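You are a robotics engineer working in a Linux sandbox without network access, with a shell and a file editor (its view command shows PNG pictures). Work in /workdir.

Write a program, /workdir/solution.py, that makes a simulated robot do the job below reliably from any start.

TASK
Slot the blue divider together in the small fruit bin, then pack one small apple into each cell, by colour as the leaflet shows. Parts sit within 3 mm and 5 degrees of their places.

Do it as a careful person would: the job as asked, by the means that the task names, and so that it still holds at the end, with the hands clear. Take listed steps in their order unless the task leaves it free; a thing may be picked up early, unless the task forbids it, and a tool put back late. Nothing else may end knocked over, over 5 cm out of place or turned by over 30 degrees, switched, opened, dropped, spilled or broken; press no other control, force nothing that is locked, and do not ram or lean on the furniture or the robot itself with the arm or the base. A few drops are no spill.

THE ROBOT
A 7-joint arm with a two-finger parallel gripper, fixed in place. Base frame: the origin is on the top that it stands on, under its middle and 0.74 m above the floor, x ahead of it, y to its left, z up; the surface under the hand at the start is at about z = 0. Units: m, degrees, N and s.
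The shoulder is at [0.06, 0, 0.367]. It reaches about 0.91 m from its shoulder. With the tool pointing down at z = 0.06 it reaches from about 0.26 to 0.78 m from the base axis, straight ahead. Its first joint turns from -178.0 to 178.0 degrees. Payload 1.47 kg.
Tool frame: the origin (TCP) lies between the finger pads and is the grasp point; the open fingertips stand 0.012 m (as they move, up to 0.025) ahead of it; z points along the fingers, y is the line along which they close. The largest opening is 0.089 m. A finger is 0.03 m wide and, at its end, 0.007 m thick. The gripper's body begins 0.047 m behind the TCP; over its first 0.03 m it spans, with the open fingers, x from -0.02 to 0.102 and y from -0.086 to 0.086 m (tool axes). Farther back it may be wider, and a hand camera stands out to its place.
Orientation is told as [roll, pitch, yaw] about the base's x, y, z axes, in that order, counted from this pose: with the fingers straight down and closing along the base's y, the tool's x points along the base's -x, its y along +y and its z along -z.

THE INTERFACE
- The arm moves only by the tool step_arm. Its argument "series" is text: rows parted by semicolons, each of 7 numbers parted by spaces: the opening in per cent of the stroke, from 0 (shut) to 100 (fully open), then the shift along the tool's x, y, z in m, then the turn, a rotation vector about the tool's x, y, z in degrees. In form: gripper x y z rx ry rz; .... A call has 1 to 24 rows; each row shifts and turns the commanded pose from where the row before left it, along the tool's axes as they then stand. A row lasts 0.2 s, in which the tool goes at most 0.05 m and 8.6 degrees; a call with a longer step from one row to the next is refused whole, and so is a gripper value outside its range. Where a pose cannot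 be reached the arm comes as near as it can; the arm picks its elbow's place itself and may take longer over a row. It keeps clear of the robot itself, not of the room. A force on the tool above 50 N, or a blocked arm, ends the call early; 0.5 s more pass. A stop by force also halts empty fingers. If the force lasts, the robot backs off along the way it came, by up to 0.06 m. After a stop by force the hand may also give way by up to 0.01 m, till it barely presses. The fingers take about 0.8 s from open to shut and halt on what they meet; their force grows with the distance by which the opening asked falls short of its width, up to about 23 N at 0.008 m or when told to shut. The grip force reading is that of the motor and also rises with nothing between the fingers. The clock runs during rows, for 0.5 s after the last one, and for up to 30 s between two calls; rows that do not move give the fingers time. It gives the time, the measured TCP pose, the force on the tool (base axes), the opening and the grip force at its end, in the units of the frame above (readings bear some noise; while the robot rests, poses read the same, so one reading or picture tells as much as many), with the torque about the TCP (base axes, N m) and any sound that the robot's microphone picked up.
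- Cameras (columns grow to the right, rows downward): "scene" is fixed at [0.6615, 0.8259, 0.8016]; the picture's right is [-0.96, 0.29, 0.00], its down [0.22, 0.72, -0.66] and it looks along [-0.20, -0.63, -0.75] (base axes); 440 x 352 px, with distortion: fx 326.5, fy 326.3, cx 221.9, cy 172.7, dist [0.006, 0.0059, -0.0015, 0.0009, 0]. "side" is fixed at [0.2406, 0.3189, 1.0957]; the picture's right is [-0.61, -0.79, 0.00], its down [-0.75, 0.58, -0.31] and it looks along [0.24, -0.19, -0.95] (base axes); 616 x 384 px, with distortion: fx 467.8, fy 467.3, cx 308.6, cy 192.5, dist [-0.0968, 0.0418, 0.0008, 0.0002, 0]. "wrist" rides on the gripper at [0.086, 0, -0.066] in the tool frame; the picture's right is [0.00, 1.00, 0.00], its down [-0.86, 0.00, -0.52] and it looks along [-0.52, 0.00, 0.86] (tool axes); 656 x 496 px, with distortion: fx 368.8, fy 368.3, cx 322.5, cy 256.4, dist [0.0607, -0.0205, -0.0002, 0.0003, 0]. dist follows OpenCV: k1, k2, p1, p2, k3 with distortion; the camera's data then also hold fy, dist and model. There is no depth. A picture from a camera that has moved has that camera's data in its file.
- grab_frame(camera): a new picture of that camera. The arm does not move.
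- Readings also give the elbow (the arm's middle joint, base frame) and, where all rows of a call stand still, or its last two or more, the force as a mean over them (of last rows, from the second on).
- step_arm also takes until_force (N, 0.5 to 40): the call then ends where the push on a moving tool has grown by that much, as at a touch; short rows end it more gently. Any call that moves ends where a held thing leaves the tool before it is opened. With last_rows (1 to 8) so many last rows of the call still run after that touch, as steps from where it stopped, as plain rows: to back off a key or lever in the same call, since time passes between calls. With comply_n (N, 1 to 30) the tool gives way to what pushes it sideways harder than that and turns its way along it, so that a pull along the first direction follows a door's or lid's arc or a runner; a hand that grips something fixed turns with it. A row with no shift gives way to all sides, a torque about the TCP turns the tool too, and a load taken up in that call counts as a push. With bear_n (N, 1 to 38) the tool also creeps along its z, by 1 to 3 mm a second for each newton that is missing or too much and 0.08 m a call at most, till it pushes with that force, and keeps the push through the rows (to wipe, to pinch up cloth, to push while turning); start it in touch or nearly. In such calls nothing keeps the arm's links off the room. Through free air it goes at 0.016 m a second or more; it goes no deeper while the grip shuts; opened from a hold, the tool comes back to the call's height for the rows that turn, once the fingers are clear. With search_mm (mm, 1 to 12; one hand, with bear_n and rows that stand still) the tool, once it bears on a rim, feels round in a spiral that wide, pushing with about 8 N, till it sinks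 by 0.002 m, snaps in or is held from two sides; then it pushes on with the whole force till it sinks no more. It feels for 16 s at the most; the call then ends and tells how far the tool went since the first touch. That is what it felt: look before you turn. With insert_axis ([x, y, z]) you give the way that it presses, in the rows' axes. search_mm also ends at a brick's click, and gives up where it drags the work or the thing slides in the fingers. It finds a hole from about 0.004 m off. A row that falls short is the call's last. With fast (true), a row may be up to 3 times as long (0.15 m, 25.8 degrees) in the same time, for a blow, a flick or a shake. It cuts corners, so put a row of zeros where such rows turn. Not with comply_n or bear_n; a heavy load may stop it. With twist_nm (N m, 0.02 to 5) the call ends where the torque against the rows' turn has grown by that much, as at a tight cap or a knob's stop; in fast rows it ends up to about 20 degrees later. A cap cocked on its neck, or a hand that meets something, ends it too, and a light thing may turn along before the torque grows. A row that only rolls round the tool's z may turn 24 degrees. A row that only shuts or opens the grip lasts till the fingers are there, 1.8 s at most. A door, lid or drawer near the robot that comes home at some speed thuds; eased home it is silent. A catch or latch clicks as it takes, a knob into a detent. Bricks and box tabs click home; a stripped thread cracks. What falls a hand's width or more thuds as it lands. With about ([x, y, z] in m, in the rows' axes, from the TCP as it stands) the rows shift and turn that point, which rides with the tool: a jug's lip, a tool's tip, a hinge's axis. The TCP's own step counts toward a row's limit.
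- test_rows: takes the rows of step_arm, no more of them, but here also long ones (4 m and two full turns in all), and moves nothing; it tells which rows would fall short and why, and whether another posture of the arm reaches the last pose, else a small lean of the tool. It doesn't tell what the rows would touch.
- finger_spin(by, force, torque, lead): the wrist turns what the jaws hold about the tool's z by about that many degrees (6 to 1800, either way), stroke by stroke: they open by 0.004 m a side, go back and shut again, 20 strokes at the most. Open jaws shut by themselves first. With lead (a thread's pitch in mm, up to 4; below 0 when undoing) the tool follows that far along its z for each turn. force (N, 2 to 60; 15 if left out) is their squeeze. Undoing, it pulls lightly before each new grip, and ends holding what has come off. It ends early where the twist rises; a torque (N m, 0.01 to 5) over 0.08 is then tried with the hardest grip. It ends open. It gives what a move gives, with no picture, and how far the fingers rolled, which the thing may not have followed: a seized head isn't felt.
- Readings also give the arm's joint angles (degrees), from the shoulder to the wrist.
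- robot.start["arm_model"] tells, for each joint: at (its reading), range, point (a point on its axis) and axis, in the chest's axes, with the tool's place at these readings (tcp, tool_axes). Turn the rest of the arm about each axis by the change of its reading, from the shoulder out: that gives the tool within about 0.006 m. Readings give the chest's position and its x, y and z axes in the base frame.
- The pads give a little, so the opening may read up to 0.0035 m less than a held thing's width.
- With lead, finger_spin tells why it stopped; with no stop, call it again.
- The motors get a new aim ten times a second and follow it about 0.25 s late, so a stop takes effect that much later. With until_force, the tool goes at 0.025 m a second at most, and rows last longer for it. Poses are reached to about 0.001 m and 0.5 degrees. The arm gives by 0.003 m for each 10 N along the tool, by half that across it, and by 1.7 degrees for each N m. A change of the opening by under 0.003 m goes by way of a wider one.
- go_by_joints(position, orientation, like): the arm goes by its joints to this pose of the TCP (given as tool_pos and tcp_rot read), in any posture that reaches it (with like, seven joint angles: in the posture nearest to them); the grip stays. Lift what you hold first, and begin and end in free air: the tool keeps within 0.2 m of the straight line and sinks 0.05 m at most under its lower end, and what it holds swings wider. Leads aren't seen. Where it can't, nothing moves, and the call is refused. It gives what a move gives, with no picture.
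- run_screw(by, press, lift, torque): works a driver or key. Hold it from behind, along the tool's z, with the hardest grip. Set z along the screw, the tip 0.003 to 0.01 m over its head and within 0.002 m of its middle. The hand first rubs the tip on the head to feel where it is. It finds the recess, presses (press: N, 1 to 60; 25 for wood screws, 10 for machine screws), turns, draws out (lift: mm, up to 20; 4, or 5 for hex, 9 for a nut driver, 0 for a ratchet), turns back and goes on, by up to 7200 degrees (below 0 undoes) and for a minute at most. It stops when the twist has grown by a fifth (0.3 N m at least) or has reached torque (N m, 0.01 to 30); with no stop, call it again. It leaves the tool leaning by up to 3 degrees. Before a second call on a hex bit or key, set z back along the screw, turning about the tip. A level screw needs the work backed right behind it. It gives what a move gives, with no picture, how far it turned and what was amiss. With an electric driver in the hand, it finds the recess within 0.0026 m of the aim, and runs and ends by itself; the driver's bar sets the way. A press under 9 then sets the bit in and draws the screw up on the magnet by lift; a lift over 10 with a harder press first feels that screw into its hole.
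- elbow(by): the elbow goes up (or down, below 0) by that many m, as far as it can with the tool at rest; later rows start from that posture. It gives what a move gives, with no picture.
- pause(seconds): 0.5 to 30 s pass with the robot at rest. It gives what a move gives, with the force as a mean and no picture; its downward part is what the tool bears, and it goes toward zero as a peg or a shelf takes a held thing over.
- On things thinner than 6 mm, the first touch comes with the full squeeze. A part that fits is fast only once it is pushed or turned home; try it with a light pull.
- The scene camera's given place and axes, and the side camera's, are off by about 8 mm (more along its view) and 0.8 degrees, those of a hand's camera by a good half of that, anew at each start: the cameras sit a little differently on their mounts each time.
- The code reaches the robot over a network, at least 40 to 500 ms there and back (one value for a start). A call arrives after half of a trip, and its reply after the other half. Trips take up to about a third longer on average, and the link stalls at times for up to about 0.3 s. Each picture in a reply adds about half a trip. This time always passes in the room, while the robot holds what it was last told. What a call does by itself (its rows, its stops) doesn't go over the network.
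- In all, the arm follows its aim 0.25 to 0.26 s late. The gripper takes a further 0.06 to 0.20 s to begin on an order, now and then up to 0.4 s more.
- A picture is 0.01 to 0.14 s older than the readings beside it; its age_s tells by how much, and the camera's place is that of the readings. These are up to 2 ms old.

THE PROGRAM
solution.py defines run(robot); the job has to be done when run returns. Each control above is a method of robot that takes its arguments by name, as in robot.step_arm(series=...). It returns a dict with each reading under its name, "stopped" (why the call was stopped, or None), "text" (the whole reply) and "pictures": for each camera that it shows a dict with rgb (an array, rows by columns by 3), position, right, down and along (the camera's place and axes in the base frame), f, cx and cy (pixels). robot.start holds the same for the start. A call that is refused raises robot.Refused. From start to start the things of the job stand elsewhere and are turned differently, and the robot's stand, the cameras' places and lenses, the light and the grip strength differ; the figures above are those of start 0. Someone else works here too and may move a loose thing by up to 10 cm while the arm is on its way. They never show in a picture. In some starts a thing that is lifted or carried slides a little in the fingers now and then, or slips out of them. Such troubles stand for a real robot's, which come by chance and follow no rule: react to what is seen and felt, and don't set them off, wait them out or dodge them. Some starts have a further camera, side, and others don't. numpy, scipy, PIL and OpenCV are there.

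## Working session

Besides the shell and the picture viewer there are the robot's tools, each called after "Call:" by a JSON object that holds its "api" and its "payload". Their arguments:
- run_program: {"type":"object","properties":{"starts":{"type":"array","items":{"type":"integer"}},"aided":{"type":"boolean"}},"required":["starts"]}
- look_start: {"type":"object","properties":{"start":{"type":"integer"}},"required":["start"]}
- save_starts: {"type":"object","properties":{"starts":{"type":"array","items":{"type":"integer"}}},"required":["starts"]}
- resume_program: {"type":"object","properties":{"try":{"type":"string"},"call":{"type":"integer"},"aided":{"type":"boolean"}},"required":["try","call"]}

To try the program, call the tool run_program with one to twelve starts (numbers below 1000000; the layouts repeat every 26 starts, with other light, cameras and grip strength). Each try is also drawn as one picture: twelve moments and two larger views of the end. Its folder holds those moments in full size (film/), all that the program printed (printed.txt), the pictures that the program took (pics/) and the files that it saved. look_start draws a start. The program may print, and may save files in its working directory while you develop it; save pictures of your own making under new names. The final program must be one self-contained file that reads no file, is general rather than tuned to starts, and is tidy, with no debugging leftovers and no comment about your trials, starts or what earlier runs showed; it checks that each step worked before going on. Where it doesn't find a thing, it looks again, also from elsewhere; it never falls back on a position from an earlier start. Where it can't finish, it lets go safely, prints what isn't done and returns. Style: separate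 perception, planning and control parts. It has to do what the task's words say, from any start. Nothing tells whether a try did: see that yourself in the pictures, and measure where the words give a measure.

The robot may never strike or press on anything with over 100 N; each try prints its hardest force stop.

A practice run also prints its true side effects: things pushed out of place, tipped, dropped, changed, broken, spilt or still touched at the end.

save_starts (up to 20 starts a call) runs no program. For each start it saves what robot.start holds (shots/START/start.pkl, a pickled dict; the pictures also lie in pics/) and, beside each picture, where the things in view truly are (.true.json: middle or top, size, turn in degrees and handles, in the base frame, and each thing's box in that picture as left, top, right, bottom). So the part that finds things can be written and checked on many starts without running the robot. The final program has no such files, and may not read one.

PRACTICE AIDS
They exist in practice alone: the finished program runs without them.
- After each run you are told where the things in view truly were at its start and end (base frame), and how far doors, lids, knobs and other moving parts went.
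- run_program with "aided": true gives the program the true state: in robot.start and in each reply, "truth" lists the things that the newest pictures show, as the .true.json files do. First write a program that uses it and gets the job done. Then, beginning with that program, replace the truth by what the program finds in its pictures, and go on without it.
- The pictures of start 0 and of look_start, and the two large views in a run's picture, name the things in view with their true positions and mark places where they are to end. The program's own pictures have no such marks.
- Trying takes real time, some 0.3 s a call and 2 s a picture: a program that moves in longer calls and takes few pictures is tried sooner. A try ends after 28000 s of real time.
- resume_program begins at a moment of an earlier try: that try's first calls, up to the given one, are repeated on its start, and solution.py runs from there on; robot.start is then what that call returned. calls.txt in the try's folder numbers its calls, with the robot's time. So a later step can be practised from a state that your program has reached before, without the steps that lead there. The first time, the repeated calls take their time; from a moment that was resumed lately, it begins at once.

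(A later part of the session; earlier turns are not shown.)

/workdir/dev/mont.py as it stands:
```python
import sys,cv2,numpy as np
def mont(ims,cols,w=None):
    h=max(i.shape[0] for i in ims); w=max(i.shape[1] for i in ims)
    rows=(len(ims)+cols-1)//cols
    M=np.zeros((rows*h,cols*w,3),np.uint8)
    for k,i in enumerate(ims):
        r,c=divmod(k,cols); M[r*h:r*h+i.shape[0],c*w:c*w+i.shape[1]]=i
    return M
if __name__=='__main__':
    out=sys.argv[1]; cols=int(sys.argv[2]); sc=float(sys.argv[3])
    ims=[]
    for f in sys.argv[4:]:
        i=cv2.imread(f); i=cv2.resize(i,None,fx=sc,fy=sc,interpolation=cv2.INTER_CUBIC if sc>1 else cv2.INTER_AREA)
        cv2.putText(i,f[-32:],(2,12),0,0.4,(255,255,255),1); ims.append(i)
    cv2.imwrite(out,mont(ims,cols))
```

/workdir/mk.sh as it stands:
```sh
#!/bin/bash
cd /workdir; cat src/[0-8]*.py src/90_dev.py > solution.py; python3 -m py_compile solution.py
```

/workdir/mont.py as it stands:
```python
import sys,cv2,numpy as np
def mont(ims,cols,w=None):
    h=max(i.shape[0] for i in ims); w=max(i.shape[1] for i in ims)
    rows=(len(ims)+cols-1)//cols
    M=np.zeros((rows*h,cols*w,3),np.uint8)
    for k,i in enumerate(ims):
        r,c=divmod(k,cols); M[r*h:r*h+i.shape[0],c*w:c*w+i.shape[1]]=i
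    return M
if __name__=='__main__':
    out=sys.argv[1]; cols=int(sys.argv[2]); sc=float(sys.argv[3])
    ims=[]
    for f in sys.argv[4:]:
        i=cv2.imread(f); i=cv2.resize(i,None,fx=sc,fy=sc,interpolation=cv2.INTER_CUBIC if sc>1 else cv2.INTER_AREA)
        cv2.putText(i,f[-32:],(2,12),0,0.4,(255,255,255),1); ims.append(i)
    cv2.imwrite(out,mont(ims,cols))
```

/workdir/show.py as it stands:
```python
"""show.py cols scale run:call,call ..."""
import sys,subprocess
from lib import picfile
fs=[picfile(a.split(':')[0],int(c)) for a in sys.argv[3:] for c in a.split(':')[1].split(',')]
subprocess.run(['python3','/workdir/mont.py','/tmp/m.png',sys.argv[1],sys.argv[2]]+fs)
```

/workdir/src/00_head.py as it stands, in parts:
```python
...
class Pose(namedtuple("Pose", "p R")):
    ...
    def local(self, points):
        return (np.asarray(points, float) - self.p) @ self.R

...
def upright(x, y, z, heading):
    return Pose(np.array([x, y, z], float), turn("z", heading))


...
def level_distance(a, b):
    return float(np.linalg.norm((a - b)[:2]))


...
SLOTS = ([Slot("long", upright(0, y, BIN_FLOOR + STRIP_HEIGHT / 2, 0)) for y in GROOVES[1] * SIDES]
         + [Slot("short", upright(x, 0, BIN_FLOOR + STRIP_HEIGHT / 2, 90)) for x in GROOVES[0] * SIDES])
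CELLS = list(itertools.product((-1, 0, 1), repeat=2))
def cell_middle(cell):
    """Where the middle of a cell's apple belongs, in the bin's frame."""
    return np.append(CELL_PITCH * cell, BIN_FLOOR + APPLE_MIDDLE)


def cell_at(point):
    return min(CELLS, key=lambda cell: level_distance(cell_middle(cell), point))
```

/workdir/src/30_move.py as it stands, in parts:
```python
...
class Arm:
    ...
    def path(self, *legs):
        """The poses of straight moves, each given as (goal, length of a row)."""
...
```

View /workdir/runs/040_start156403/film.png

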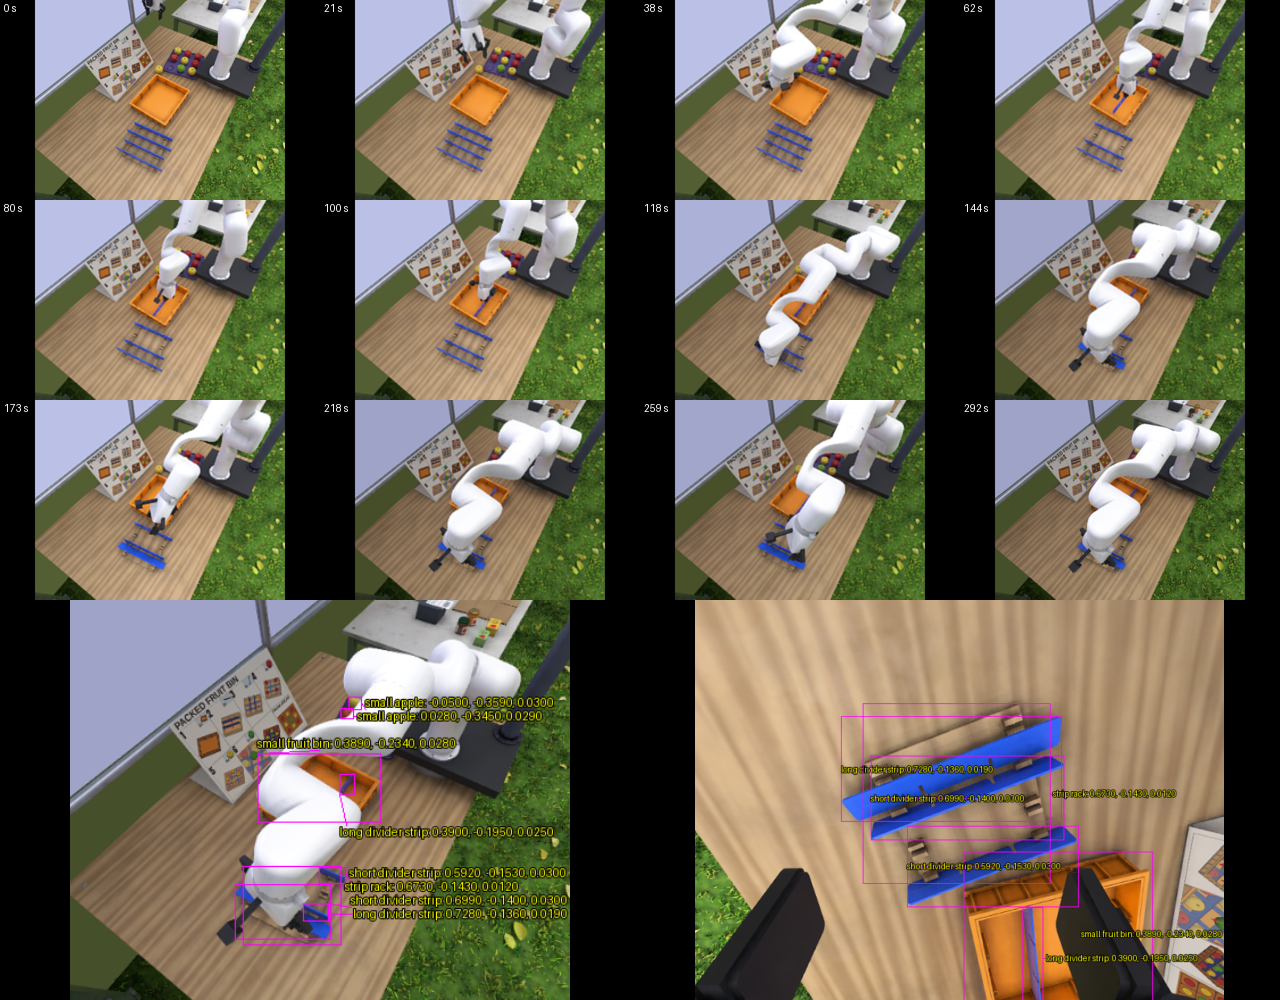

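```bash
cd /workdir && sed -n 80,112p runs/040_start156403/calls.txt | cut -c1-220; python3 show.py 2 1 040_start156403:87,98,103,105
```

```text
80 131.0 s grab_frame
81 132.8 s step_arm
82 132.9 s grab_frame
83 136.5 s step_arm
84 136.6 s grab_frame
85 144.1 s step_arm
86 147.2 s step_arm
87 147.3 s grab_frame
88 150.6 s step_arm
89 150.7 s grab_frame
90 152.6 s step_arm
91 152.7 s grab_frame
92 154.3 s step_arm
93 154.4 s grab_frame
94 156.7 s step_arm
95 158.0 s go_by_joints
96 158.1 s grab_frame
97 162.9 s step_arm
98 166.0 s step_arm
99 166.1 s grab_frame
100 169.3 s step_arm
101 169.4 s grab_frame
102 171.1 s step_arm
103 171.2 s grab_frame
104 172.7 s step_arm
105 172.8 s grab_frame
106 175.2 s step_arm
107 175.3 s grab_frame
108 180.2 s step_arm
109 183.3 s step_arm
110 183.4 s grab_frame
111 186.6 s step_arm
112 186.7 s grab_frame
```

View /tmp/m.png

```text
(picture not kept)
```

```bash
cd /workdir && cat src/20_plan.py
```

```text
# ======================================================================================
# Planning
# ======================================================================================

SHOULDER = np.array([0.06, 0.0])
OPEN = 0.089
CAMERA_PLACE = np.array([0.086, 0.0, -0.066])
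TRAVEL_HEIGHT = 0.14
MARGIN = 0.010

STRIP_GRIP_DEPTH = 0.024      # how far the fingertips reach down a strip
STRIP_OPENING = 0.034
APPLE_IN_HAND = 0.013         # how far an apple's middle is ahead of the TCP
APPLE_OPENING = 0.070
CELL_OPENING = 0.058


class Grasp(namedtuple("Grasp", "pose in_hand opening bend", defaults=[np.zeros(3)])):
    """How to take a thing: the tool's pose, the thing's pose in the tool, the opening, and the
    shift that the thing needs before it can go straight up."""

    @property
    def near(self):
        """The pose on the way in that is just clear of the thing."""
        return self.pose.shifted(-0.045 * self.pose.R[:, 2])

    @property
    def high(self):
        return self.near.at_height(self.pose.p[2] + 0.09)

    @property
    def lift(self):
        return way_up(self.bend)

    @property
    def poses(self):
        return [self.pose, self.near, self.high, *[self.pose.shifted(by) for by in self.lift[::2]]]


def fingertip(opening):
    """How far the fingertips stand ahead of the TCP."""
    return float(np.interp(opening, [0.0, 0.018, 0.036, 0.062, OPEN], [0.0247, 0.0252, 0.0245, 0.0206, 0.0124]))


def tool_axes(yaw, lean=(0.0, 0.0, 0.0)):
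    """The tool pointing down at a yaw, then leaned by a level rotation vector."""
    return turn_by(lean) @ turn("z", yaw) @ TOOL_DOWN


def azimuth(point):
    return bearing(point[:2] - SHOULDER)


def in_work_area(points):
    return (points[..., 0] > -0.2) & (np.abs(np.linalg.norm(points[..., :2], axis=-1) - 0.6) < 0.44)


def to_polar(pose):
    """Azimuth, radius, height, wrist turn and the two parts of the lean, as the shoulder sees them."""
    around = azimuth(pose.p)
    axis = np.cross(-UP, pose.R[:, 2])
    lean = axis * np.degrees(np.arccos(np.clip(-pose.R[2, 2], -1, 1))) / max(np.linalg.norm(axis), 1e-9)
    yaw = Pose(pose.p, turn_by(-lean) @ pose.R @ TOOL_DOWN).heading
    return np.array([around, np.linalg.norm(pose.p[:2] - SHOULDER), pose.p[2], wrap(180 + around - yaw),
                     *(lean @ turn("z", around))[:2]])


def wrist_turn(pose):
    """About how far the last joint is turned from its middle."""
    return wrap(180 + azimuth(pose.p) - bearing(pose.R[:, 1]) + 90)


def from_polar(polar):
    around, radius, z, wrist, lean_x, lean_y = polar
    axes = turn("z", around)
    place = np.append(SHOULDER, z) + radius * axes[:, 0]
    return Pose(place, tool_axes(180 + around - wrist, axes @ [lean_x, lean_y, 0]))


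def ready_pose(near):
    """A pose in the open air, not far round from the one given."""
    around, _, _, wrist, _, _ = to_polar(near)
    return from_polar([around, 0.36, 0.36, 90 * np.sign(wrist), 0, 0])


def way_up(bend):
    """Shifts that lead a thing out of its place, the last one clear of everything."""
    return np.array([bend, [*bend[:2], 0.045], [*bend[:2], 0.095 + bend[2] / 2]])


def polyline(corners):
    """Points along straight lines from the origin through the corners."""
    return np.vstack([np.linspace(a, b, 5) for a, b in zip([np.zeros(3), *corners], corners)])


def finger_boxes(opening):
    tip, half = fingertip(opening), opening / 2
    parts = [(0.015, 0.0066, tip - 0.042, tip),                   # plate
             (0.0075, 0.0137, tip - 0.042, tip - 0.0085),         # rib on its back
             (0.018, 0.020, -0.047, tip - 0.042)]                 # knuckle
    return ([((-x, half, z0), (x, half + thick, z1)) for x, thick, z0, z1 in parts]
            + [((-x, -half - thick, z0), (x, -half, z1)) for x, thick, z0, z1 in parts])


def body_boxes(opening):
    span = float(np.interp(opening, [0.0, 0.034, OPEN], [0.045, 0.053, 0.087]))
    return [((-0.020, -span, -0.085), (0.020, span, -0.047)),     # linkage
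            ((-0.040, -0.065, -0.160), (0.040, 0.065, -0.075)),   # housing
            ((0.068, -0.020, -0.105), (0.104, 0.020, -0.055)),    # camera
            ((0.040, -0.020, -0.160), (0.122, 0.020, -0.082)),    # its back and bracket
            ((-0.075, -0.030, -0.170), (-0.040, 0.030, -0.090)),  # box on the other side
            ((-0.050, -0.050, -0.300), (0.050, 0.050, -0.160))]   # wrist


def box_points(boxes):
    return np.vstack([grid(*[np.linspace(a, b, 2 + int((b - a) / 0.04)) for a, b in zip(*box)]) for box in boxes])


@functools.lru_cache
def finger_edges(opening):
    return np.vstack([grid(*np.array([low, high]).T[:2], np.linspace(low[2], high[2], 12))
                      for low, high in finger_boxes(opening)])


def finger_room(pose, opening, cell):
    """How far the fingers keep from the walls of a cell, with the tool's pose in the bin's frame."""
    points, gaps = pose.apply(finger_edges(opening)), []
    for axis, side in itertools.product((0, 1), SIDES):
        if cell[axis] == side:
            wall, top = BIN_INNER[axis], BIN_RIM
        else:
            wall, top = (2 * side * cell[axis] + 1) * GROOVES[axis] - STRIP_THICKNESS / 2, BIN_FLOOR + STRIP_HEIGHT
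        gaps.append(np.maximum(wall - side * points[:, axis], points[:, 2] - top).min())
    return min(gaps)


def hand_room(poses, opening, clutter):
    """How far the hand keeps from the table and from the clutter's points in all of the poses."""
    clutter = clutter[np.linalg.norm(clutter - poses[0].p, axis=1) < 0.16]
    points = np.vstack([pose.local(clutter) for pose in poses] + [[9, 9, 9]])
    gaps = [box_distance(points, box).min() for box in finger_boxes(opening) + body_boxes(opening)]
    return min(*gaps, poses[0].apply(finger_edges(opening))[:, 2].min())


def strip_hold(offset=0.0, lean=0.0):
    """The pose in the tool of a strip that is held by its top edge, off its middle and leaning along it."""
    reach = STRIP_GRIP_DEPTH / 2
    hand = Pose(np.array([offset, 0, reach]), turn("y", lean) @ TOOL_DOWN) @ upright(0, 0, reach - fingertip(0), 0)
    return hand.inverse() @ upright(0, 0, STRIP_GRIP_DEPTH - STRIP_HEIGHT / 2, 0)


def between_posts(in_hand):
    """Whether fingers that hold a strip so keep clear of the rack's posts, even if they lean across it."""
    along, _, up = in_hand.local(finger_edges(0)).T
    return np.abs(along[up + STRIP_HEIGHT / 2 < RACK_POST_HEIGHT + 0.01]).max() < RACK_POSTS[0] - 0.004


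def corner_chords(bin_pose):
    """Frames on the bin's rim whose x runs across a corner and whose y points out of the bin."""
    return [bin_pose @ upright(*sides * (BIN_INNER - 0.04), BIN_RIM, bearing(sides) - 90)
            for sides in grid(SIDES, SIDES)]


def apple_hold(lean, offset=0.0):
    """The pose in the tool of an upright apple that is held with the tool leaning."""
    return Pose(np.array([offset, 0, APPLE_IN_HAND + 0.0001 * abs(lean)]), (turn("y", lean) @ TOOL_DOWN).T)


class Kinematics:
    """The arm's joints for tool poses, with the elbow kept upright."""

    LOW = np.array([-170, -110, -45, 30, -150, -85, -162])
    HIGH = np.array([170, 112, 45, 177, 150, 170, 162])
    EASE = np.array([1, 1, 0.3, 1, 1, 1, 1])

    def __init__(self, start):
        model, chest = start["arm_model"], np.array(start["chest position"], float)
        self.at = np.array(model["at"], float)
        self.points = np.array(model["point"], float) + chest
        self.axes = unit(np.array(model["axis"], float))
        self.tool = Pose(np.array(model["tcp"], float) + chest, np.array(model["tool_axes"], float).T)

    def forward(self, joints):
        """For rows of joint angles: the tool's place and axes, and each joint's point and axis."""
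        R, t = np.tile(np.eye(3), (len(joints), 1, 1)), np.zeros((len(joints), 3))
        points, axes = [], []
        for i in range(7):
            points.append(R @ self.points[i] + t)
            axes.append(R @ self.axes[i])
            R = R @ Rotation.from_rotvec(np.radians(joints[:, i:i + 1] - self.at[i]) * self.axes[i]).as_matrix()
            t = points[-1] - R @ self.points[i]
        return R @ self.tool.p + t, R @ self.tool.R, np.stack(points, 1), np.stack(axes, 1)

    def solve(self, poses):
        """Joint angles for each pose, whether they reach it within range, and the joints' points."""
        p, R = np.array([pose.p for pose in poses]), np.array([pose.R for pose in poses])
        polar = np.array([to_polar(pose) for pose in poses])
        far = np.clip((polar[:, 1] - 0.3) / 0.45, 0, 1)
        zero = np.zeros(len(poses))
        joints = np.column_stack([polar[:, 0], 70 * far - 10, zero, 155 - 85 * far, zero, 45 + zero, polar[:, 3]])
        for _ in range(25):
            place, axes, points, lines = self.forward(joints)
            error = np.hstack([p - place, 0.2 * Rotation.from_matrix(R @ axes.transpose(0, 2, 1)).as_rotvec()])
            J = np.concatenate([np.cross(lines, place[:, None] - points), 0.2 * lines], -1) * self.EASE[:, None]
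            step = np.linalg.solve(J @ J.transpose(0, 2, 1) + 2e-5 * np.eye(7), J @ error[..., None])[..., 0]
            step = np.degrees(step) * self.EASE
            joints += step * np.minimum(1, 20 / (np.abs(step).max(1, keepdims=True) + 1e-9))
        reached = (np.linalg.norm(error, axis=1) < 0.0005) & ((joints > self.LOW) & (joints < self.HIGH)).all(1)
        return joints, reached & (np.abs(polar[:, 3]) < 165), points


class Planner:
    """Chooses poses and routes that the arm reaches and that keep it off the room."""

    def __init__(self, start):
        self.kinematics = Kinematics(start)
        self.leaflet = None
        self.leaflet_margin = 0.0
        self.tried = []

    def room_distance(self, points):
        distance = np.minimum.reduce([box_distance(points, box) for box in (PLATE, POLE, COLUMN)])
        return np.minimum(distance, self.leaflet_distance(points))

    def leaflet_distance(self, points):
        """How far the points keep from the leaflet and from the unseen room behind it."""
        lean = np.radians(LEAFLET_LEAN)
        top = LEAFLET_SHEET * np.cos(lean)
        if self.leaflet is None:
            return np.maximum(points[..., 2] - top, 0.45 - np.hypot(points[..., 0], points[..., 1]))
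        x, y, z = np.moveaxis(self.leaflet.local(points), -1, 0)
        sides = [np.abs(x) - LEAFLET_WIDTH / 2, z - top, y - LEAFLET_DEPTH, z * np.sin(lean) - y * np.cos(lean)]
        return np.minimum(np.maximum.reduce(sides) - self.leaflet_margin, LEAFLET_DEPTH - 0.05 - y)

    def room_corners(self):
        corners = grid(*np.array(PLATE).T)
        if self.leaflet is None:
            return corners
        sheet = grid(LEAFLET_WIDTH * np.array([-0.5, 0.5]), np.linspace(0, LEAFLET_SHEET, 12))
        return np.vstack([corners, self.leaflet.apply(on_sheet(sheet))])

    def clearance(self, poses, opening, load=None, travelling=False, floor=LOW_THINGS):
        """For each pose, how far the hand, its load and the forearm keep from things; -1 if out of reach."""
        _, reached, joints = self.kinematics.solve(poses)
        fingers, body = box_points(finger_boxes(opening)), box_points(body_boxes(opening))
        corners = self.room_corners()
        corners = np.array([pose.local(corners) for pose in poses])
        if load is not None:
            fingers = np.vstack([fingers, load])
        fingers, body = (np.array([pose.apply(part) for pose in poses]) for part in (fingers, body))
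        forearm = joints[:, 4:5] + np.linspace(0, 1, 6)[:, None] * (joints[:, 3:4] - joints[:, 4:5])
        gaps = [self.room_distance(fingers), self.room_distance(body), self.leaflet_distance(forearm) - 0.06,
                forearm[..., 2] - 0.06 - LOW_THINGS, body[..., 2] - floor + MARGIN]
        gaps += [box_distance(corners, box) for box in finger_boxes(opening) + body_boxes(opening)]
        if travelling:
            gaps.append(fingers[..., 2] - LOW_THINGS)
        return np.where(reached, np.min([gap.min(1) for gap in gaps], axis=0), -1.0)

    def route(self, start, goal, opening, load=None):
        """Poses that lead from start to goal: round the shoulder, higher or closer in where needed."""
        ends = to_polar(start), to_polar(goal)
        needed = min(2 * MARGIN, self.clearance([start, goal], opening, load, True).clip(0.004).min() - 0.002)
        best = None
        for height, widest in sorted(itertools.product((0, 0.19, 0.25, 0.35), (1, 0.6, 0.5, 0.42, 0.35)),
                                     key=lambda way: way[0] + 1 - way[1]):
            keys = [ends[0]]
            for end in ends:
                key = end.copy()
                key[1], key[2] = np.clip(end[1], 0.3 if height else 0, widest), max(end[2], height)
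                key[4:] *= end[1] <= widest
                keys.append(key)
            path = self.polar_path(keys + [ends[1]])
            gap = self.clearance(path[min(1, len(path) - 1):], opening, load, True).min()
            if gap >= needed:
                return path
            if best is None or gap > best[0]:
                best = gap, path
        if best[0] < 0:
            raise OutOfReach("no clear way for the arm was found")
        return best[1]

    @staticmethod
    def polar_path(keys):
        path = []
        for a, b in zip(keys, keys[1:]):
            d = np.abs(b - a)
            length = np.linalg.norm([np.radians(d[0]) * max(a[1], b[1]), d[1], d[2]])
            angle = np.hypot((b[0] - a[0]) - (b[3] - a[3]), np.hypot(d[4], d[5]) + np.radians(d[0]) * 40)
            count = int(np.ceil(max(length / 0.042, angle / 7.5) - 1e-6))
            path += [from_polar(a + (b - a) * k / count) for k in range(1, count + 1)]
        return path or [from_polar(keys[-1])]

    def posture(self, pose):
        """The joint angles for the pose with the elbow upright."""
        return self.kinematics.solve([pose])[0][0]

    def can_swing(self, joints, other_joints):
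        places, axes, _, _ = self.kinematics.forward(np.linspace(joints, other_joints, 9))
        return self.clearance([Pose(*pair) for pair in zip(places, axes)], OPEN, travelling=True).min() > MARGIN

    def cheapest(self, purpose, options, opening, load=None, travelling=False, margin=MARGIN, floor=LOW_THINGS):
        """Of (cost, poses, result) options, the result of the cheapest whose poses are all clear."""
        options = sorted(options, key=lambda option: option[0])
        for first in range(0, len(options), 60):
            batch = options[first:first + 60]
            gaps = self.clearance([pose for _, poses, _ in batch for pose in poses], opening, load, travelling, floor)
            parts = np.split(gaps, np.cumsum([len(poses) for _, poses, _ in batch])[:-1])
            for part, (_, _, result) in zip(parts, batch):
                if part.min() >= margin:
                    return result
        raise OutOfReach("no way to %s was found" % purpose)

    @staticmethod
    def can(plan, *arguments):
        try:
< truncated lines 316-317 >
...OfReach:
            return False
        return True

    def view_pose(self, target, distance, near, facing=UP, lean_cost=0.03, turn_cost=0.012, opening=OPEN, load=None):
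        """A pose, like near if it can be, whose camera sees the target squarely, clear of the fingers."""
        sight = np.array([-np.sin(np.radians(22)), 0.0, np.cos(np.radians(22))])
        leans = [np.zeros(3)] + [size * turn("z", way)[:, 0] for size in (11, 22, 33) for way in range(0, 360, 30)]
        wrists = np.append(np.arange(-150, 151, 30), to_polar(near)[3])
        options = []
        for wrist, lean in itertools.product(wrists, leans):
            yaw = 180 + azimuth(target) - wrist
            R = tool_axes(yaw, turn("z", yaw) @ lean)
            pose = Pose(target - R @ (CAMERA_PLACE + distance * sight), R)
            slant = np.degrees(np.arccos(np.clip(-facing @ R @ sight, -1, 1)))
            line = target + np.linspace(0.03, 0.15, 9)[:, None] * (R @ -sight)
            hidden = max(0.0, APPLE_RADIUS - box_distance(line, PLATE).min()) / 0.005
            cramped = max(0.0, 0.27 - np.linalg.norm(pose.apply([0, 0, -0.28])[:2] - SHOULDER)) / 0.03
            cost = ((slant / 12) ** 2 + hidden + cramped
                    + lean_cost * np.linalg.norm(lean) + turn_cost * abs(wrist - wrists[-1]))
            options.append((cost, [pose], pose))
        return self.cheapest("look at it", options, opening, load, True, 2 * MARGIN)

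    def past_plate(self, points, margin, bends):
        """The first of the bends with which a thing's way up keeps its points off the plate; or None."""
        return next((bend for bend in bends
                     if box_distance(points + polyline(way_up(bend))[:, None], PLATE).min() > margin), None)

    def times_tried(self, pose):
        """How many of the grasps so far were like this one."""
        return sum(level_distance(pose.p, other.p) < 0.02 and np.trace(pose.R.T @ other.R) > 2.92
                   for other in self.tried)

    def option(self, cost, grasp):
        """The grasp as an option to choose from; it costs more each time that it has been tried."""
        return cost + 3 * self.times_tried(grasp.pose), grasp.poses, grasp

    def slide_past_plate(self, strip):
        """The shift along itself that a strip needs before it can go up past the plate."""
        slides = [by * side * strip.pose.R[:, 0] + min(by, 0.005) * UP
                  for by in np.arange(0, 0.13, 0.005) for side in SIDES]
        bend = self.past_plate(strip.pose.apply(strip_face(strip.kind)), 0.006, slides)
        if bend is None:
            raise OutOfReach("the strip is under the plate")
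        return bend

    def strip_grasp(self, strip, target):
        """How to take a strip from the rack so that it can be put at the target.

        To reach far, the tool leans along the strip or grips a long one off its middle. It leans
        across the strip only where that is not enough.
        """
        bend, options = self.slide_past_plate(strip), []
        hinge = strip.pose.apply([0, 0, STRIP_HEIGHT / 2]) - STRIP_GRIP_DEPTH * UP
        offsets = (0, -0.025, 0.025, -0.047, 0.047) if strip.kind == "long" else (0,)
        for offset, along in itertools.product(offsets, range(-36, 37, 6)):
            in_hand = strip_hold(offset, along)
            if not between_posts(in_hand) or not self.can(self.strip_placing, in_hand, strip.kind, target):
                continue
            for half_turn, across in itertools.product((0, 180), range(-40, 41, 2)):
                leaning = upright(*hinge, strip.pose.heading + half_turn) @ rolled(across)
                pose = leaning @ upright(0, 0, STRIP_GRIP_DEPTH - STRIP_HEIGHT / 2, 0) @ in_hand.inverse()
                if across * (pose.R[:2, 1] @ (hinge[:2] - SHOULDER)) < 0:
                    continue
                grasp = Grasp(pose, in_hand, STRIP_OPENING, bend)
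                cost = 4 * abs(across) + abs(along) + 500 * abs(offset) + 0.02 * abs(wrist_turn(pose))
                options.append(self.option(cost, grasp))
        return self.cheapest("take the strip", options, STRIP_OPENING, floor=RACK_FLOOR + STRIP_HEIGHT)

    def scoop_grasp(self, strip, target, clutter):
        """How to take a stray strip by its top edge.

        One finger goes under that edge, and rolls the strip up about the other edge as it closes.
        """
        roll, bend, options = roll_of(strip.pose), self.slide_past_plate(strip), []
        for offset in (0, -0.02, 0.02, -0.06, 0.06) if strip.kind == "long" else (0,):
            in_hand = strip_hold(offset)
            if not self.can(self.strip_placing, in_hand, strip.kind, target):
                continue
            for half_turn, rise in itertools.product((0, 180), range(0, 46, 5)):
                pose = strip.pose @ rolled(-rise, -STRIP_HEIGHT / 2) @ upright(0, 0, 0, half_turn) @ in_hand.inverse()
                grasp = Grasp(pose, in_hand, 0.016 + 2 * STRIP_HEIGHT * np.sin(np.radians(rise)), bend)
                room = hand_room([pose, grasp.near], grasp.opening, clutter) if roll - rise < 56 else 0.0
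                if room > 0.002:
                    cost = 0.1 * rise + 100 * abs(offset) + 0.01 * abs(wrist_turn(pose)) - 1000 * min(room, 0.008)
                    options.append(self.option(cost, grasp))
        return self.cheapest("take the strip by its top edge", options, APPLE_OPENING, floor=0.02)

    def edge_grasp(self, strip, clutter):
        """How to take a stray strip from above, between its two long edges."""
        level, bend, options = strip.pose @ rolled(-roll_of(strip.pose)), self.slide_past_plate(strip), []
        corners = strip.pose.apply(strip_corners(strip.kind))
        offsets = np.linspace(-1, 1, 13) * (STRIP_LENGTH[strip.kind] / 2 - 0.02)
        for offset, half_turn, across, along in itertools.product(offsets, (0, 180), range(-30, 31, 5), (0, -20, 20)):
            hand = level @ upright(offset, 0, 0, half_turn) @ Pose(np.zeros(3), turn("x", across) @ TOOL_DOWN)
            _, wide, deep = hand.local(corners).max(0)
            opening = 2 * wide + 0.009
            tip = hand @ upright(0, 0, deep - STRIP_THICKNESS, 0) @ Pose(np.zeros(3), turn("y", along))
            clear = tip @ upright(0, 0, -fingertip(opening) - 0.015 * abs(np.sin(np.radians(along))), 0)
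            pose = clear @ upright(0, 0, 0.008, 0)
            grasp = Grasp(pose, pose.inverse() @ strip.pose, opening, bend)
            below = hand_room([clear], opening, clutter)
            beside = hand_room([clear @ upright(0, 0, -0.01, 0), grasp.near], opening, clutter) if below > 0 else 0.0
            if beside > 0.002:
                cost = (0.1 * abs(across) + 0.3 * abs(along) + 40 * abs(offset) + 0.01 * abs(wrist_turn(pose))
                        - 3000 * min(below, 0.003) - 1500 * min(beside, 0.007))
                options.append(self.option(cost / 2, grasp))
        return self.cheapest("take the strip by its edges", options, CELL_OPENING, floor=0.02)

    def corner_placing(self, strip, in_hand, bin_pose, target, clutter):
        """The tool's pose that lays the held stray strip over a corner of the bin, ready to be scooped up."""
        options, roll = [], roll_of(strip.pose)
        corners = strip_corners(strip.kind)
        for chord in corner_chords(bin_pose):
            held, flat = (chord.shifted(-rolled(by).apply(corners)[:, 2].min() * UP) @ rolled(by) for by in (roll, 90))
            pose = held @ in_hand.inverse()
            over_rim = clutter[clutter[:, 2] > chord.p[2] + 0.001]
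            room = box_distance(flat.local(over_rim), (corners.min(0), corners.max(0)))
            if self.can(self.scoop_grasp, Strip(strip.kind, flat), target, clutter):
                cost = 0.01 * abs(wrist_turn(pose)) - 300 * room.min(initial=0.02)
                options.append((cost, [pose, pose.shifted(0.11 * UP)], pose))
        return self.cheapest("lay the strip down", options, CELL_OPENING, in_hand.apply(strip_face(strip.kind)))

    def strip_placing(self, in_hand, kind, *targets):
        """The tool's pose that puts the held strip at one of the targets, either way round."""
        poses = [target @ upright(0, 0, 0, half_turn) @ in_hand.inverse()
                 for target in targets for half_turn in (0, 180)]
        options = [(abs(wrist_turn(pose)), [pose, pose.shifted(0.11 * UP)], pose) for pose in poses]
        return self.cheapest("set the strip down", options, STRIP_OPENING, in_hand.apply(strip_corners(kind)))

    def pressing(self, edge):
        """The tool's pose with the shut fingertips on a frame's origin, across its x."""
        options = []
        for quarter_turn, lean in itertools.product((90, -90), range(-30, 31, 10)):
            R = edge.R @ turn("y", lean) @ turn("z", quarter_turn) @ TOOL_DOWN
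            pose = Pose(edge.p - fingertip(0) * R[:, 2] + 0.007 * abs(np.sin(np.radians(lean))) * UP, R)
            options.append((abs(lean) + 0.02 * abs(wrist_turn(pose)), [pose, pose.shifted(0.05 * UP)], pose))
        return self.cheapest("press on it", options, 0.0, floor=0.02)

    def apple_grasp(self, apple, others, fixtures, bin_pose, cell):
        """How to take an apple so that it can be set into the cell.

        The fingers close across the apple's narrow side and between its neighbours if they can.
        """
        neighbours = np.array([other.middle for other in others] + [[9, 9, 9]])
        fixtures = fixtures[np.linalg.norm(fixtures - apple.middle, axis=1) < 0.07]
        holds = [(lean, 0) for lean in range(-35, 36, 5)] + [(lean, -0.008) for lean in (-10, -15, -20)]
        options = []
        for lean, offset in holds:
            in_hand = apple_hold(lean, offset)
            if not self.can(self.apple_placing, in_hand, bin_pose, cell):
                continue
            for yaw in range(0, 360, 10):
                pose = upright(*apple.middle, yaw) @ in_hand.inverse()
                back = unit(1e-6 - pose.R[:, 2] * [1, 1, 0])
                bends = [by * (back + slope * UP) for slope in (1, 0.4) for by in np.arange(0, 0.049, 0.004)]
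                bend = self.past_plate(apple.middle, APPLE_RADIUS + 0.003, bends)
                if bend is None:
                    continue
                grasp = Grasp(pose, in_hand, APPLE_OPENING, bend)
                ways = (([grasp.near.p - pose.p], APPLE_OPENING), (grasp.lift[:2], 2 * APPLE_RADIUS))
                gap = min(box_distance(pose.local(neighbours - polyline(way)[:, None]), box).min()
                          for way, opening in ways for box in finger_boxes(opening)) - APPLE_RADIUS
                if len(fixtures):
                    gap = min(gap, hand_room([pose, grasp.near], APPLE_OPENING, fixtures))
                cost = (0.25 * abs(lean) + 400 * abs(offset) + 100 * bend[2] + 1000 * max(0, 0.008 - gap)
                        + 300 * np.ptp(apple.outline @ pose.R[:2, 1]) + 0.012 * abs(wrist_turn(pose)))
                options.append(self.option(cost, grasp))
        with contextlib.suppress(OutOfReach):
            return self.cheapest("take the apple", options, APPLE_OPENING)
        return self.cheapest("take the apple", options, APPLE_OPENING, margin=MARGIN / 2)

    def cell_grasp(self, apple, bin_pose, source, cell):
        """How to take an apple that lies in the source cell, so that it can be set into the cell.

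        The fingers come down between it and the walls, and draw it to their middle as they close.
        """
        place, options = bin_pose.local(apple.middle), []
        for lean in range(-15, 16, 5):
            if not self.can(self.apple_placing, apple_hold(lean), bin_pose, cell):
                continue
            for yaw, share in itertools.product(range(0, 360, 10), (0, 0.4, 0.7, 1)):
                local = upright(*(place + share * (cell_middle(source) - place)), yaw) @ apple_hold(lean).inverse()
                offset, aside, _ = local.local(place)
                spare = finger_room(local, CELL_OPENING, source)
                needed = np.abs(apple.outline @ (bin_pose @ local).R[:2, 1]).max() + abs(aside) - CELL_OPENING / 2
                wider = np.clip((spare + needed) / 2, None, spare - 0.001)
                if wider > -0.002 and abs(offset) < 0.009:
                    pose = bin_pose @ local
                    grasp = Grasp(pose, apple_hold(lean, offset), CELL_OPENING + 2 * wider)
                    cost = 1000 * (needed - spare) + 200 * abs(offset) + 0.2 * abs(lean) + 0.005 * abs(wrist_turn(pose))
                    options.append(self.option(cost, grasp))
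        return self.cheapest("take the apple again", options, APPLE_OPENING)

    def apple_placing(self, in_hand, bin_pose, cell):
        """The tool's pose that sets the held apple into the cell, and how wide the fingers may open there."""
        options = []
        for yaw in range(0, 360, 5):
            local = upright(*cell_middle(cell), yaw) @ in_hand.inverse()
            spare = finger_room(local, CELL_OPENING, cell)
            if spare > -0.001:
                pose = bin_pose @ local
                options.append((0.01 * abs(wrist_turn(pose)) - 1000 * spare, [pose, pose.shifted(0.11 * UP)],
                                (pose, CELL_OPENING + 2 * spare)))
        return self.cheapest("put the apple in", options, CELL_OPENING)


def strip_relief(push, torque, kind, over_ribs):
    """A small move, in a strip's own axes, that frees it of what it meets on its way down; or None.

    The push and the torque act on its middle. An end may meet the bin's rim, or lower down the
    ribs of its groove, whose bevels then push it the right way.
    """
    resting_end = -np.sign(torque[1]) * (abs(torque[1]) > 0.15)
    if abs(push[0]) > 2.6:
        return upright(0.001 * np.sign(push[0]), 0, 0, 0)
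    if not resting_end:
        return None
    if over_ribs:
        return upright(-0.0015 * resting_end, 0, 0, 0)
    if abs(torque[2]) < 0.05:
        raise Setback("an end of the strip stands beside its groove")
    aside = 0.001 * np.sign(torque[2])
    return upright(0, resting_end * aside / 2, 0, np.degrees(aside / STRIP_LENGTH[kind]))


def is_perched(apple):
    return apple.middle[2] > BIN_FLOOR + APPLE_MIDDLE + 0.015


def next_apple_move(plan, cells, packed, off_middle):
    """The cell that an apple is to come from (None: from outside) and its cell; None if all is done."""
    free = [cell for cell in cells if cell not in packed]
    for cell, apple in packed.items():
        homes = [home for home in free if plan[home] == apple.colour]
        if is_perched(apple) and free:
            return cell, (homes + free)[0]
        if apple.colour != plan[cell] and homes:
            return cell, homes[0]
        if cell in off_middle:
            return cell, cell
    if free:
        return None, free[0]
    if any(apple.colour != plan[cell] for cell, apple in packed.items()):
        raise Unfinished("apples of the wrong colour fill each other's cells")
    return None
```

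```bash
cd /workdir && ls runs/040_start156568/film | head -30; cat runs/040_start156568/printed.txt | head; cat > dev/score.py <<'EOF'
"""stdin lines: start | bin x y yaw | strips x y z yaw ... | apples x y z ..."""
import sys; sys.path.insert(0,'/workdir')
from lib import *
for l in sys.stdin:
    if not l.strip(): continue
    n,b,s,a=l.split('|'); b=np.array(b.split(),float); s=np.array(s.split(),float).reshape(-1,3); a=np.array(a.split(),float).reshape(-1,2)
    best=None
    for dy in np.linspace(-0.5,0.5,11):
        B=upright(b[0],b[1],0,b[2]+dy)
        se=[1000*min(level_distance(B.local([*p[:2],0]),t.pose.p) for t in SLOTS) for p in s]
        ye=[abs((p[2]-b[2]+45)%90-45) for p in s]
        ae=[1000*min(level_distance(B.local([*p,0]),cell_middle(c)) for c in CELLS) for p in a]
        cs={cell_at(B.local([*p,0])) for p in a}
        if abs(dy)<1e-6: print(n,'strips',np.round(se,1),'yaw',max(ye),'cells',len(cs),'apples',np.round(ae,1))
EOF
python3 dev/score.py <<'EOF'
156026|0.56 0.144 -45|0.533 0.116 -45 0.528 0.175 45 0.588 0.171 -45 0.591 0.112 45|0.615 0.199 0.567 0.027 0.442 0.151 0.56 0.143 0.504 0.09 0.553 0.261 0.623 0.081 0.679 0.137 0.498 0.206
156080|0.325 -0.17 95|0.363 -0.166 -85 0.322 -0.125 5 0.286 -0.173 -85 0.329 -0.213 5|0.318 -0.081 0.396 -0.076 0.408 -0.251 0.324 -0.169 0.246 -0.176 0.254 -0.265 0.402 -0.163 0.241 -0.088 0.331 -0.258
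156133|0.384 -0.275 179|0.383 -0.314 -1 0.34 -0.274 -91 0.384 -0.236 -1 0.427 -0.275 -91|0.384 -0.195 0.472 -0.356 0.298 -0.195 0.383 -0.275 0.383 -0.353 0.294 -0.351 0.472 -0.277 0.474 -0.199 0.297 -0.274
156187|0.444 -0.044 -60|0.478 -0.025 -60 0.423 -0.006 30 0.411 -0.064 -60 0.466 -0.083 30|0.401 0.032 0.334 -0.008 0.421 -0.16 0.443 -0.045 0.512 -0.005 0.556 -0.083 0.376 -0.084 0.47 0.072 0.489 -0.122
156240|0.304 -0.15 -95|0.343 -0.154 -95 0.3 -0.194 -5 0.265 -0.147 -95 0.308 -0.106 -5|0.312 -0.063 0.235 -0.055 0.218 -0.231 0.303 -0.15 0.381 -0.158 0.374 -0.245 0.225 -0.143 0.391 -0.07 0.296 -0.238
156293|0.362 0.278 -178|0.361 0.317 2 0.406 0.28 92 0.363 0.24 2 0.317 0.277 92|0.365 0.2 0.271 0.355 0.446 0.36 0.361 0.277 0.36 0.356 0.453 0.201 0.275 0.276 0.275 0.198 0.449 0.281
156348|0.38 0.051 131|0.41 0.077 -49 0.41 0.019 41 0.351 0.026 -49 0.351 0.084 41|0.322 0.118 0.265 0.066 0.38 -0.066 0.38 0.051 0.322 0.0 0.498 0.037 0.44 0.104 0.383 0.17 0.438 -0.015
156458|0.437 -0.257 -4|0.434 -0.296 -4 0.393 -0.254 -94 0.44 -0.218 -5 0.48 -0.261 -94|0.442 -0.178 0.52 -0.344 0.342 -0.328 0.437 -0.258 0.431 -0.334 0.354 -0.172 0.525 -0.265 0.532 -0.186 0.347 -0.25
156513|0.415 -0.317 169|0.408 -0.356 -11 0.372 -0.309 -101 0.422 -0.279 -11 0.458 -0.325 -101|0.5 -0.333 0.517 -0.256 0.342 -0.224 0.415 -0.317 0.4 -0.393 0.311 -0.377 0.428 -0.241 0.487 -0.412 0.328 -0.301
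156568|0.325 0.329 80|0.287 0.335 80 0.333 0.372 -10 0.364 0.322 80 0.318 0.285 -10|0.311 0.241 0.389 0.228 0.419 0.402 0.326 0.329 0.249 0.342 0.267 0.43 0.404 0.315 0.234 0.253 0.341 0.416
156623|0.351 0.28 -83|0.313 0.276 97 0.345 0.323 7 0.389 0.285 97 0.356 0.236 -173|0.34 0.367 0.263 0.359 0.282 0.183 0.351 0.28 0.428 0.288 0.441 0.2 0.274 0.269 0.417 0.378 0.361 0.192
EOF
```

```text
00_0s.png
01_39s.png
02_77s.png
03_131s.png
04_187s.png
05_264s.png
06_368s.png
07_506s.png
08_664s.png
09_822s.png
10_963s.png
11_1075s.png
Stopped, because an apple does not stay in the middle of its cell. Not done: packing the apples.
156026 strips [0.7 0.9 0.7 0.9] yaw 0.0 cells 9 apples [0.6 0.9 0.1 1.  1.5 0.9 0.7 1.1 0.7]
156080 strips [1.  1.4 0.4 0.8] yaw 0.0 cells 9 apples [1.2 1.1 2.8 1.4 1.2 0.6 1.1 2.  1.7]
156133 strips [0.3 0.2 0.7 1.3] yaw 0.0 cells 9 apples [2.1 1.5 1.  1.  0.5 0.9 0.6 0.9 1.5]
156187 strips [0.5 1.  0.9 0.9] yaw 0.0 cells 9 apples [1.3 2.5 0.7 1.4 0.2 1.6 0.8 2.3 1.7]
156240 strips [0.6 0.2 0.4 0.2] yaw 0.0 cells 9 apples [1.1 1.4 0.3 1.  1.6 0.4 0.9 1.7 0.3]
156293 strips [0.4 0.5 1.  1.2] yaw 0.0 cells 9 apples [0.4 1.7 1.7 1.4 0.8 1.7 1.7 2.  1.3]
156348 strips [0.7 1.7 0.7 0.2] yaw 0.0 cells 9 apples [0.3 2.2 1.6 0.  1.2 1.5 1.8 2.  0.7]
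156458 strips [0.3 0.1 0.3 1.3] yaw 1.0 cells 9 apples [0.9 2.6 1.7 1.  1.3 0.7 1.8 1.7 2. ]
156513 strips [0.8 0.4 0.5 0.4] yaw 0.0 cells 9 apples [2.  0.9 1.4 0.  1.  2.3 2.2 1.2 0.9]
156568 strips [0.9 0.5 0.6 0.9] yaw 0.0 cells 9 apples [1.6 2.2 1.5 1.  1.4 3.9 1.8 3.  0.7]
156623 strips [1.  0.9 0.8 0.5] yaw 0.0 cells 9 apples [0.8 1.  2.  0.  1.8 2.3 1.7 1.3 0.8]
```

View /workdir/runs/040_start156568/film.png

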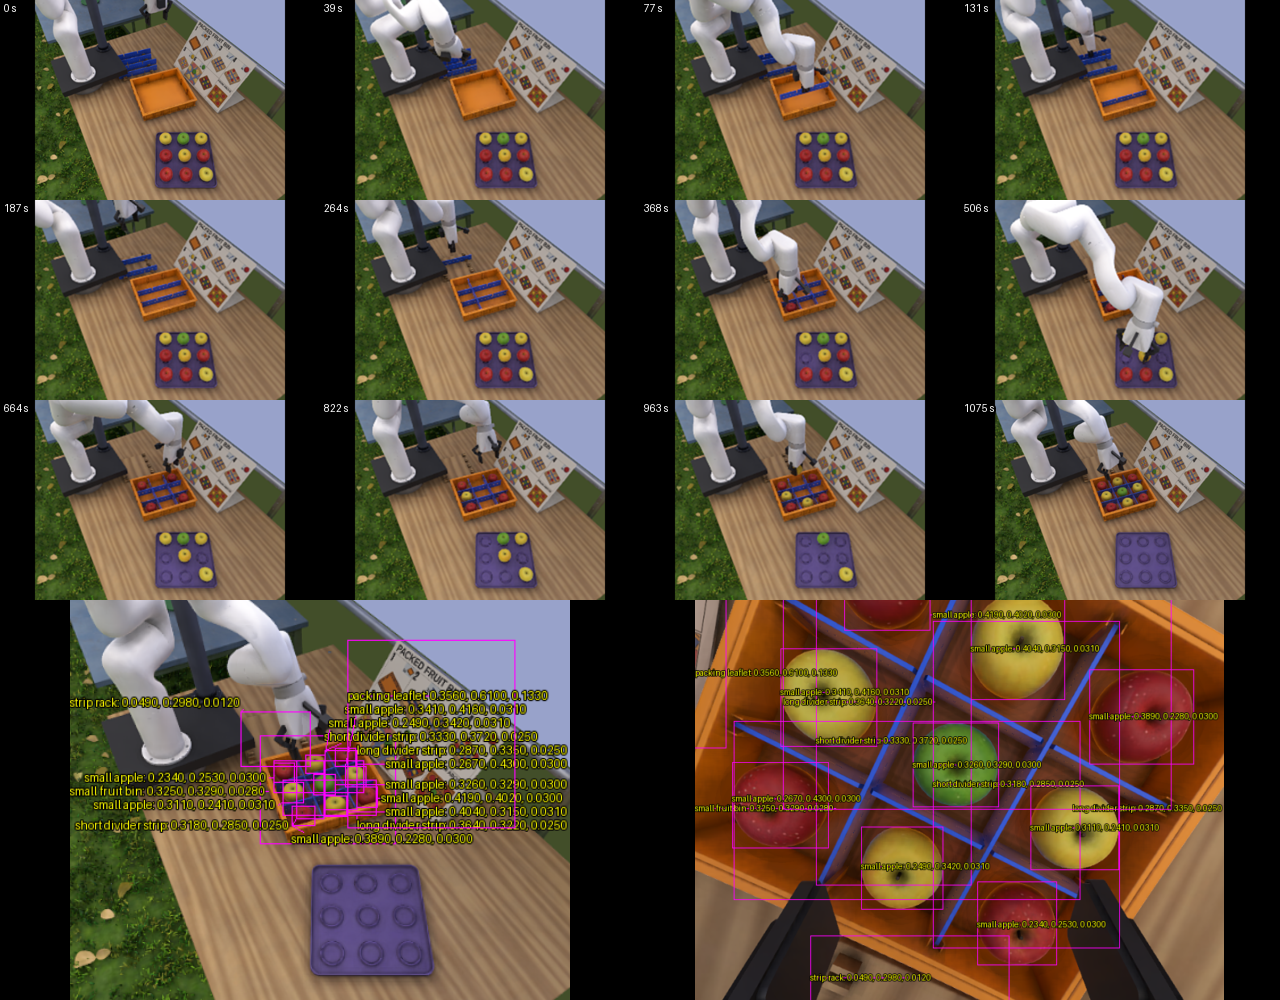

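```bash
cd /workdir && ./mk.sh && cat dig.sh
```

```text
#!/bin/bash
for d in runs/$1*; do echo "== $d"; grep -E "SETBACK|STOP|TEXT|NOT THERE|Traceback|Error|SLID|LOST|!!" $d/log.txt | cut -c1-${2:-190}; done
```

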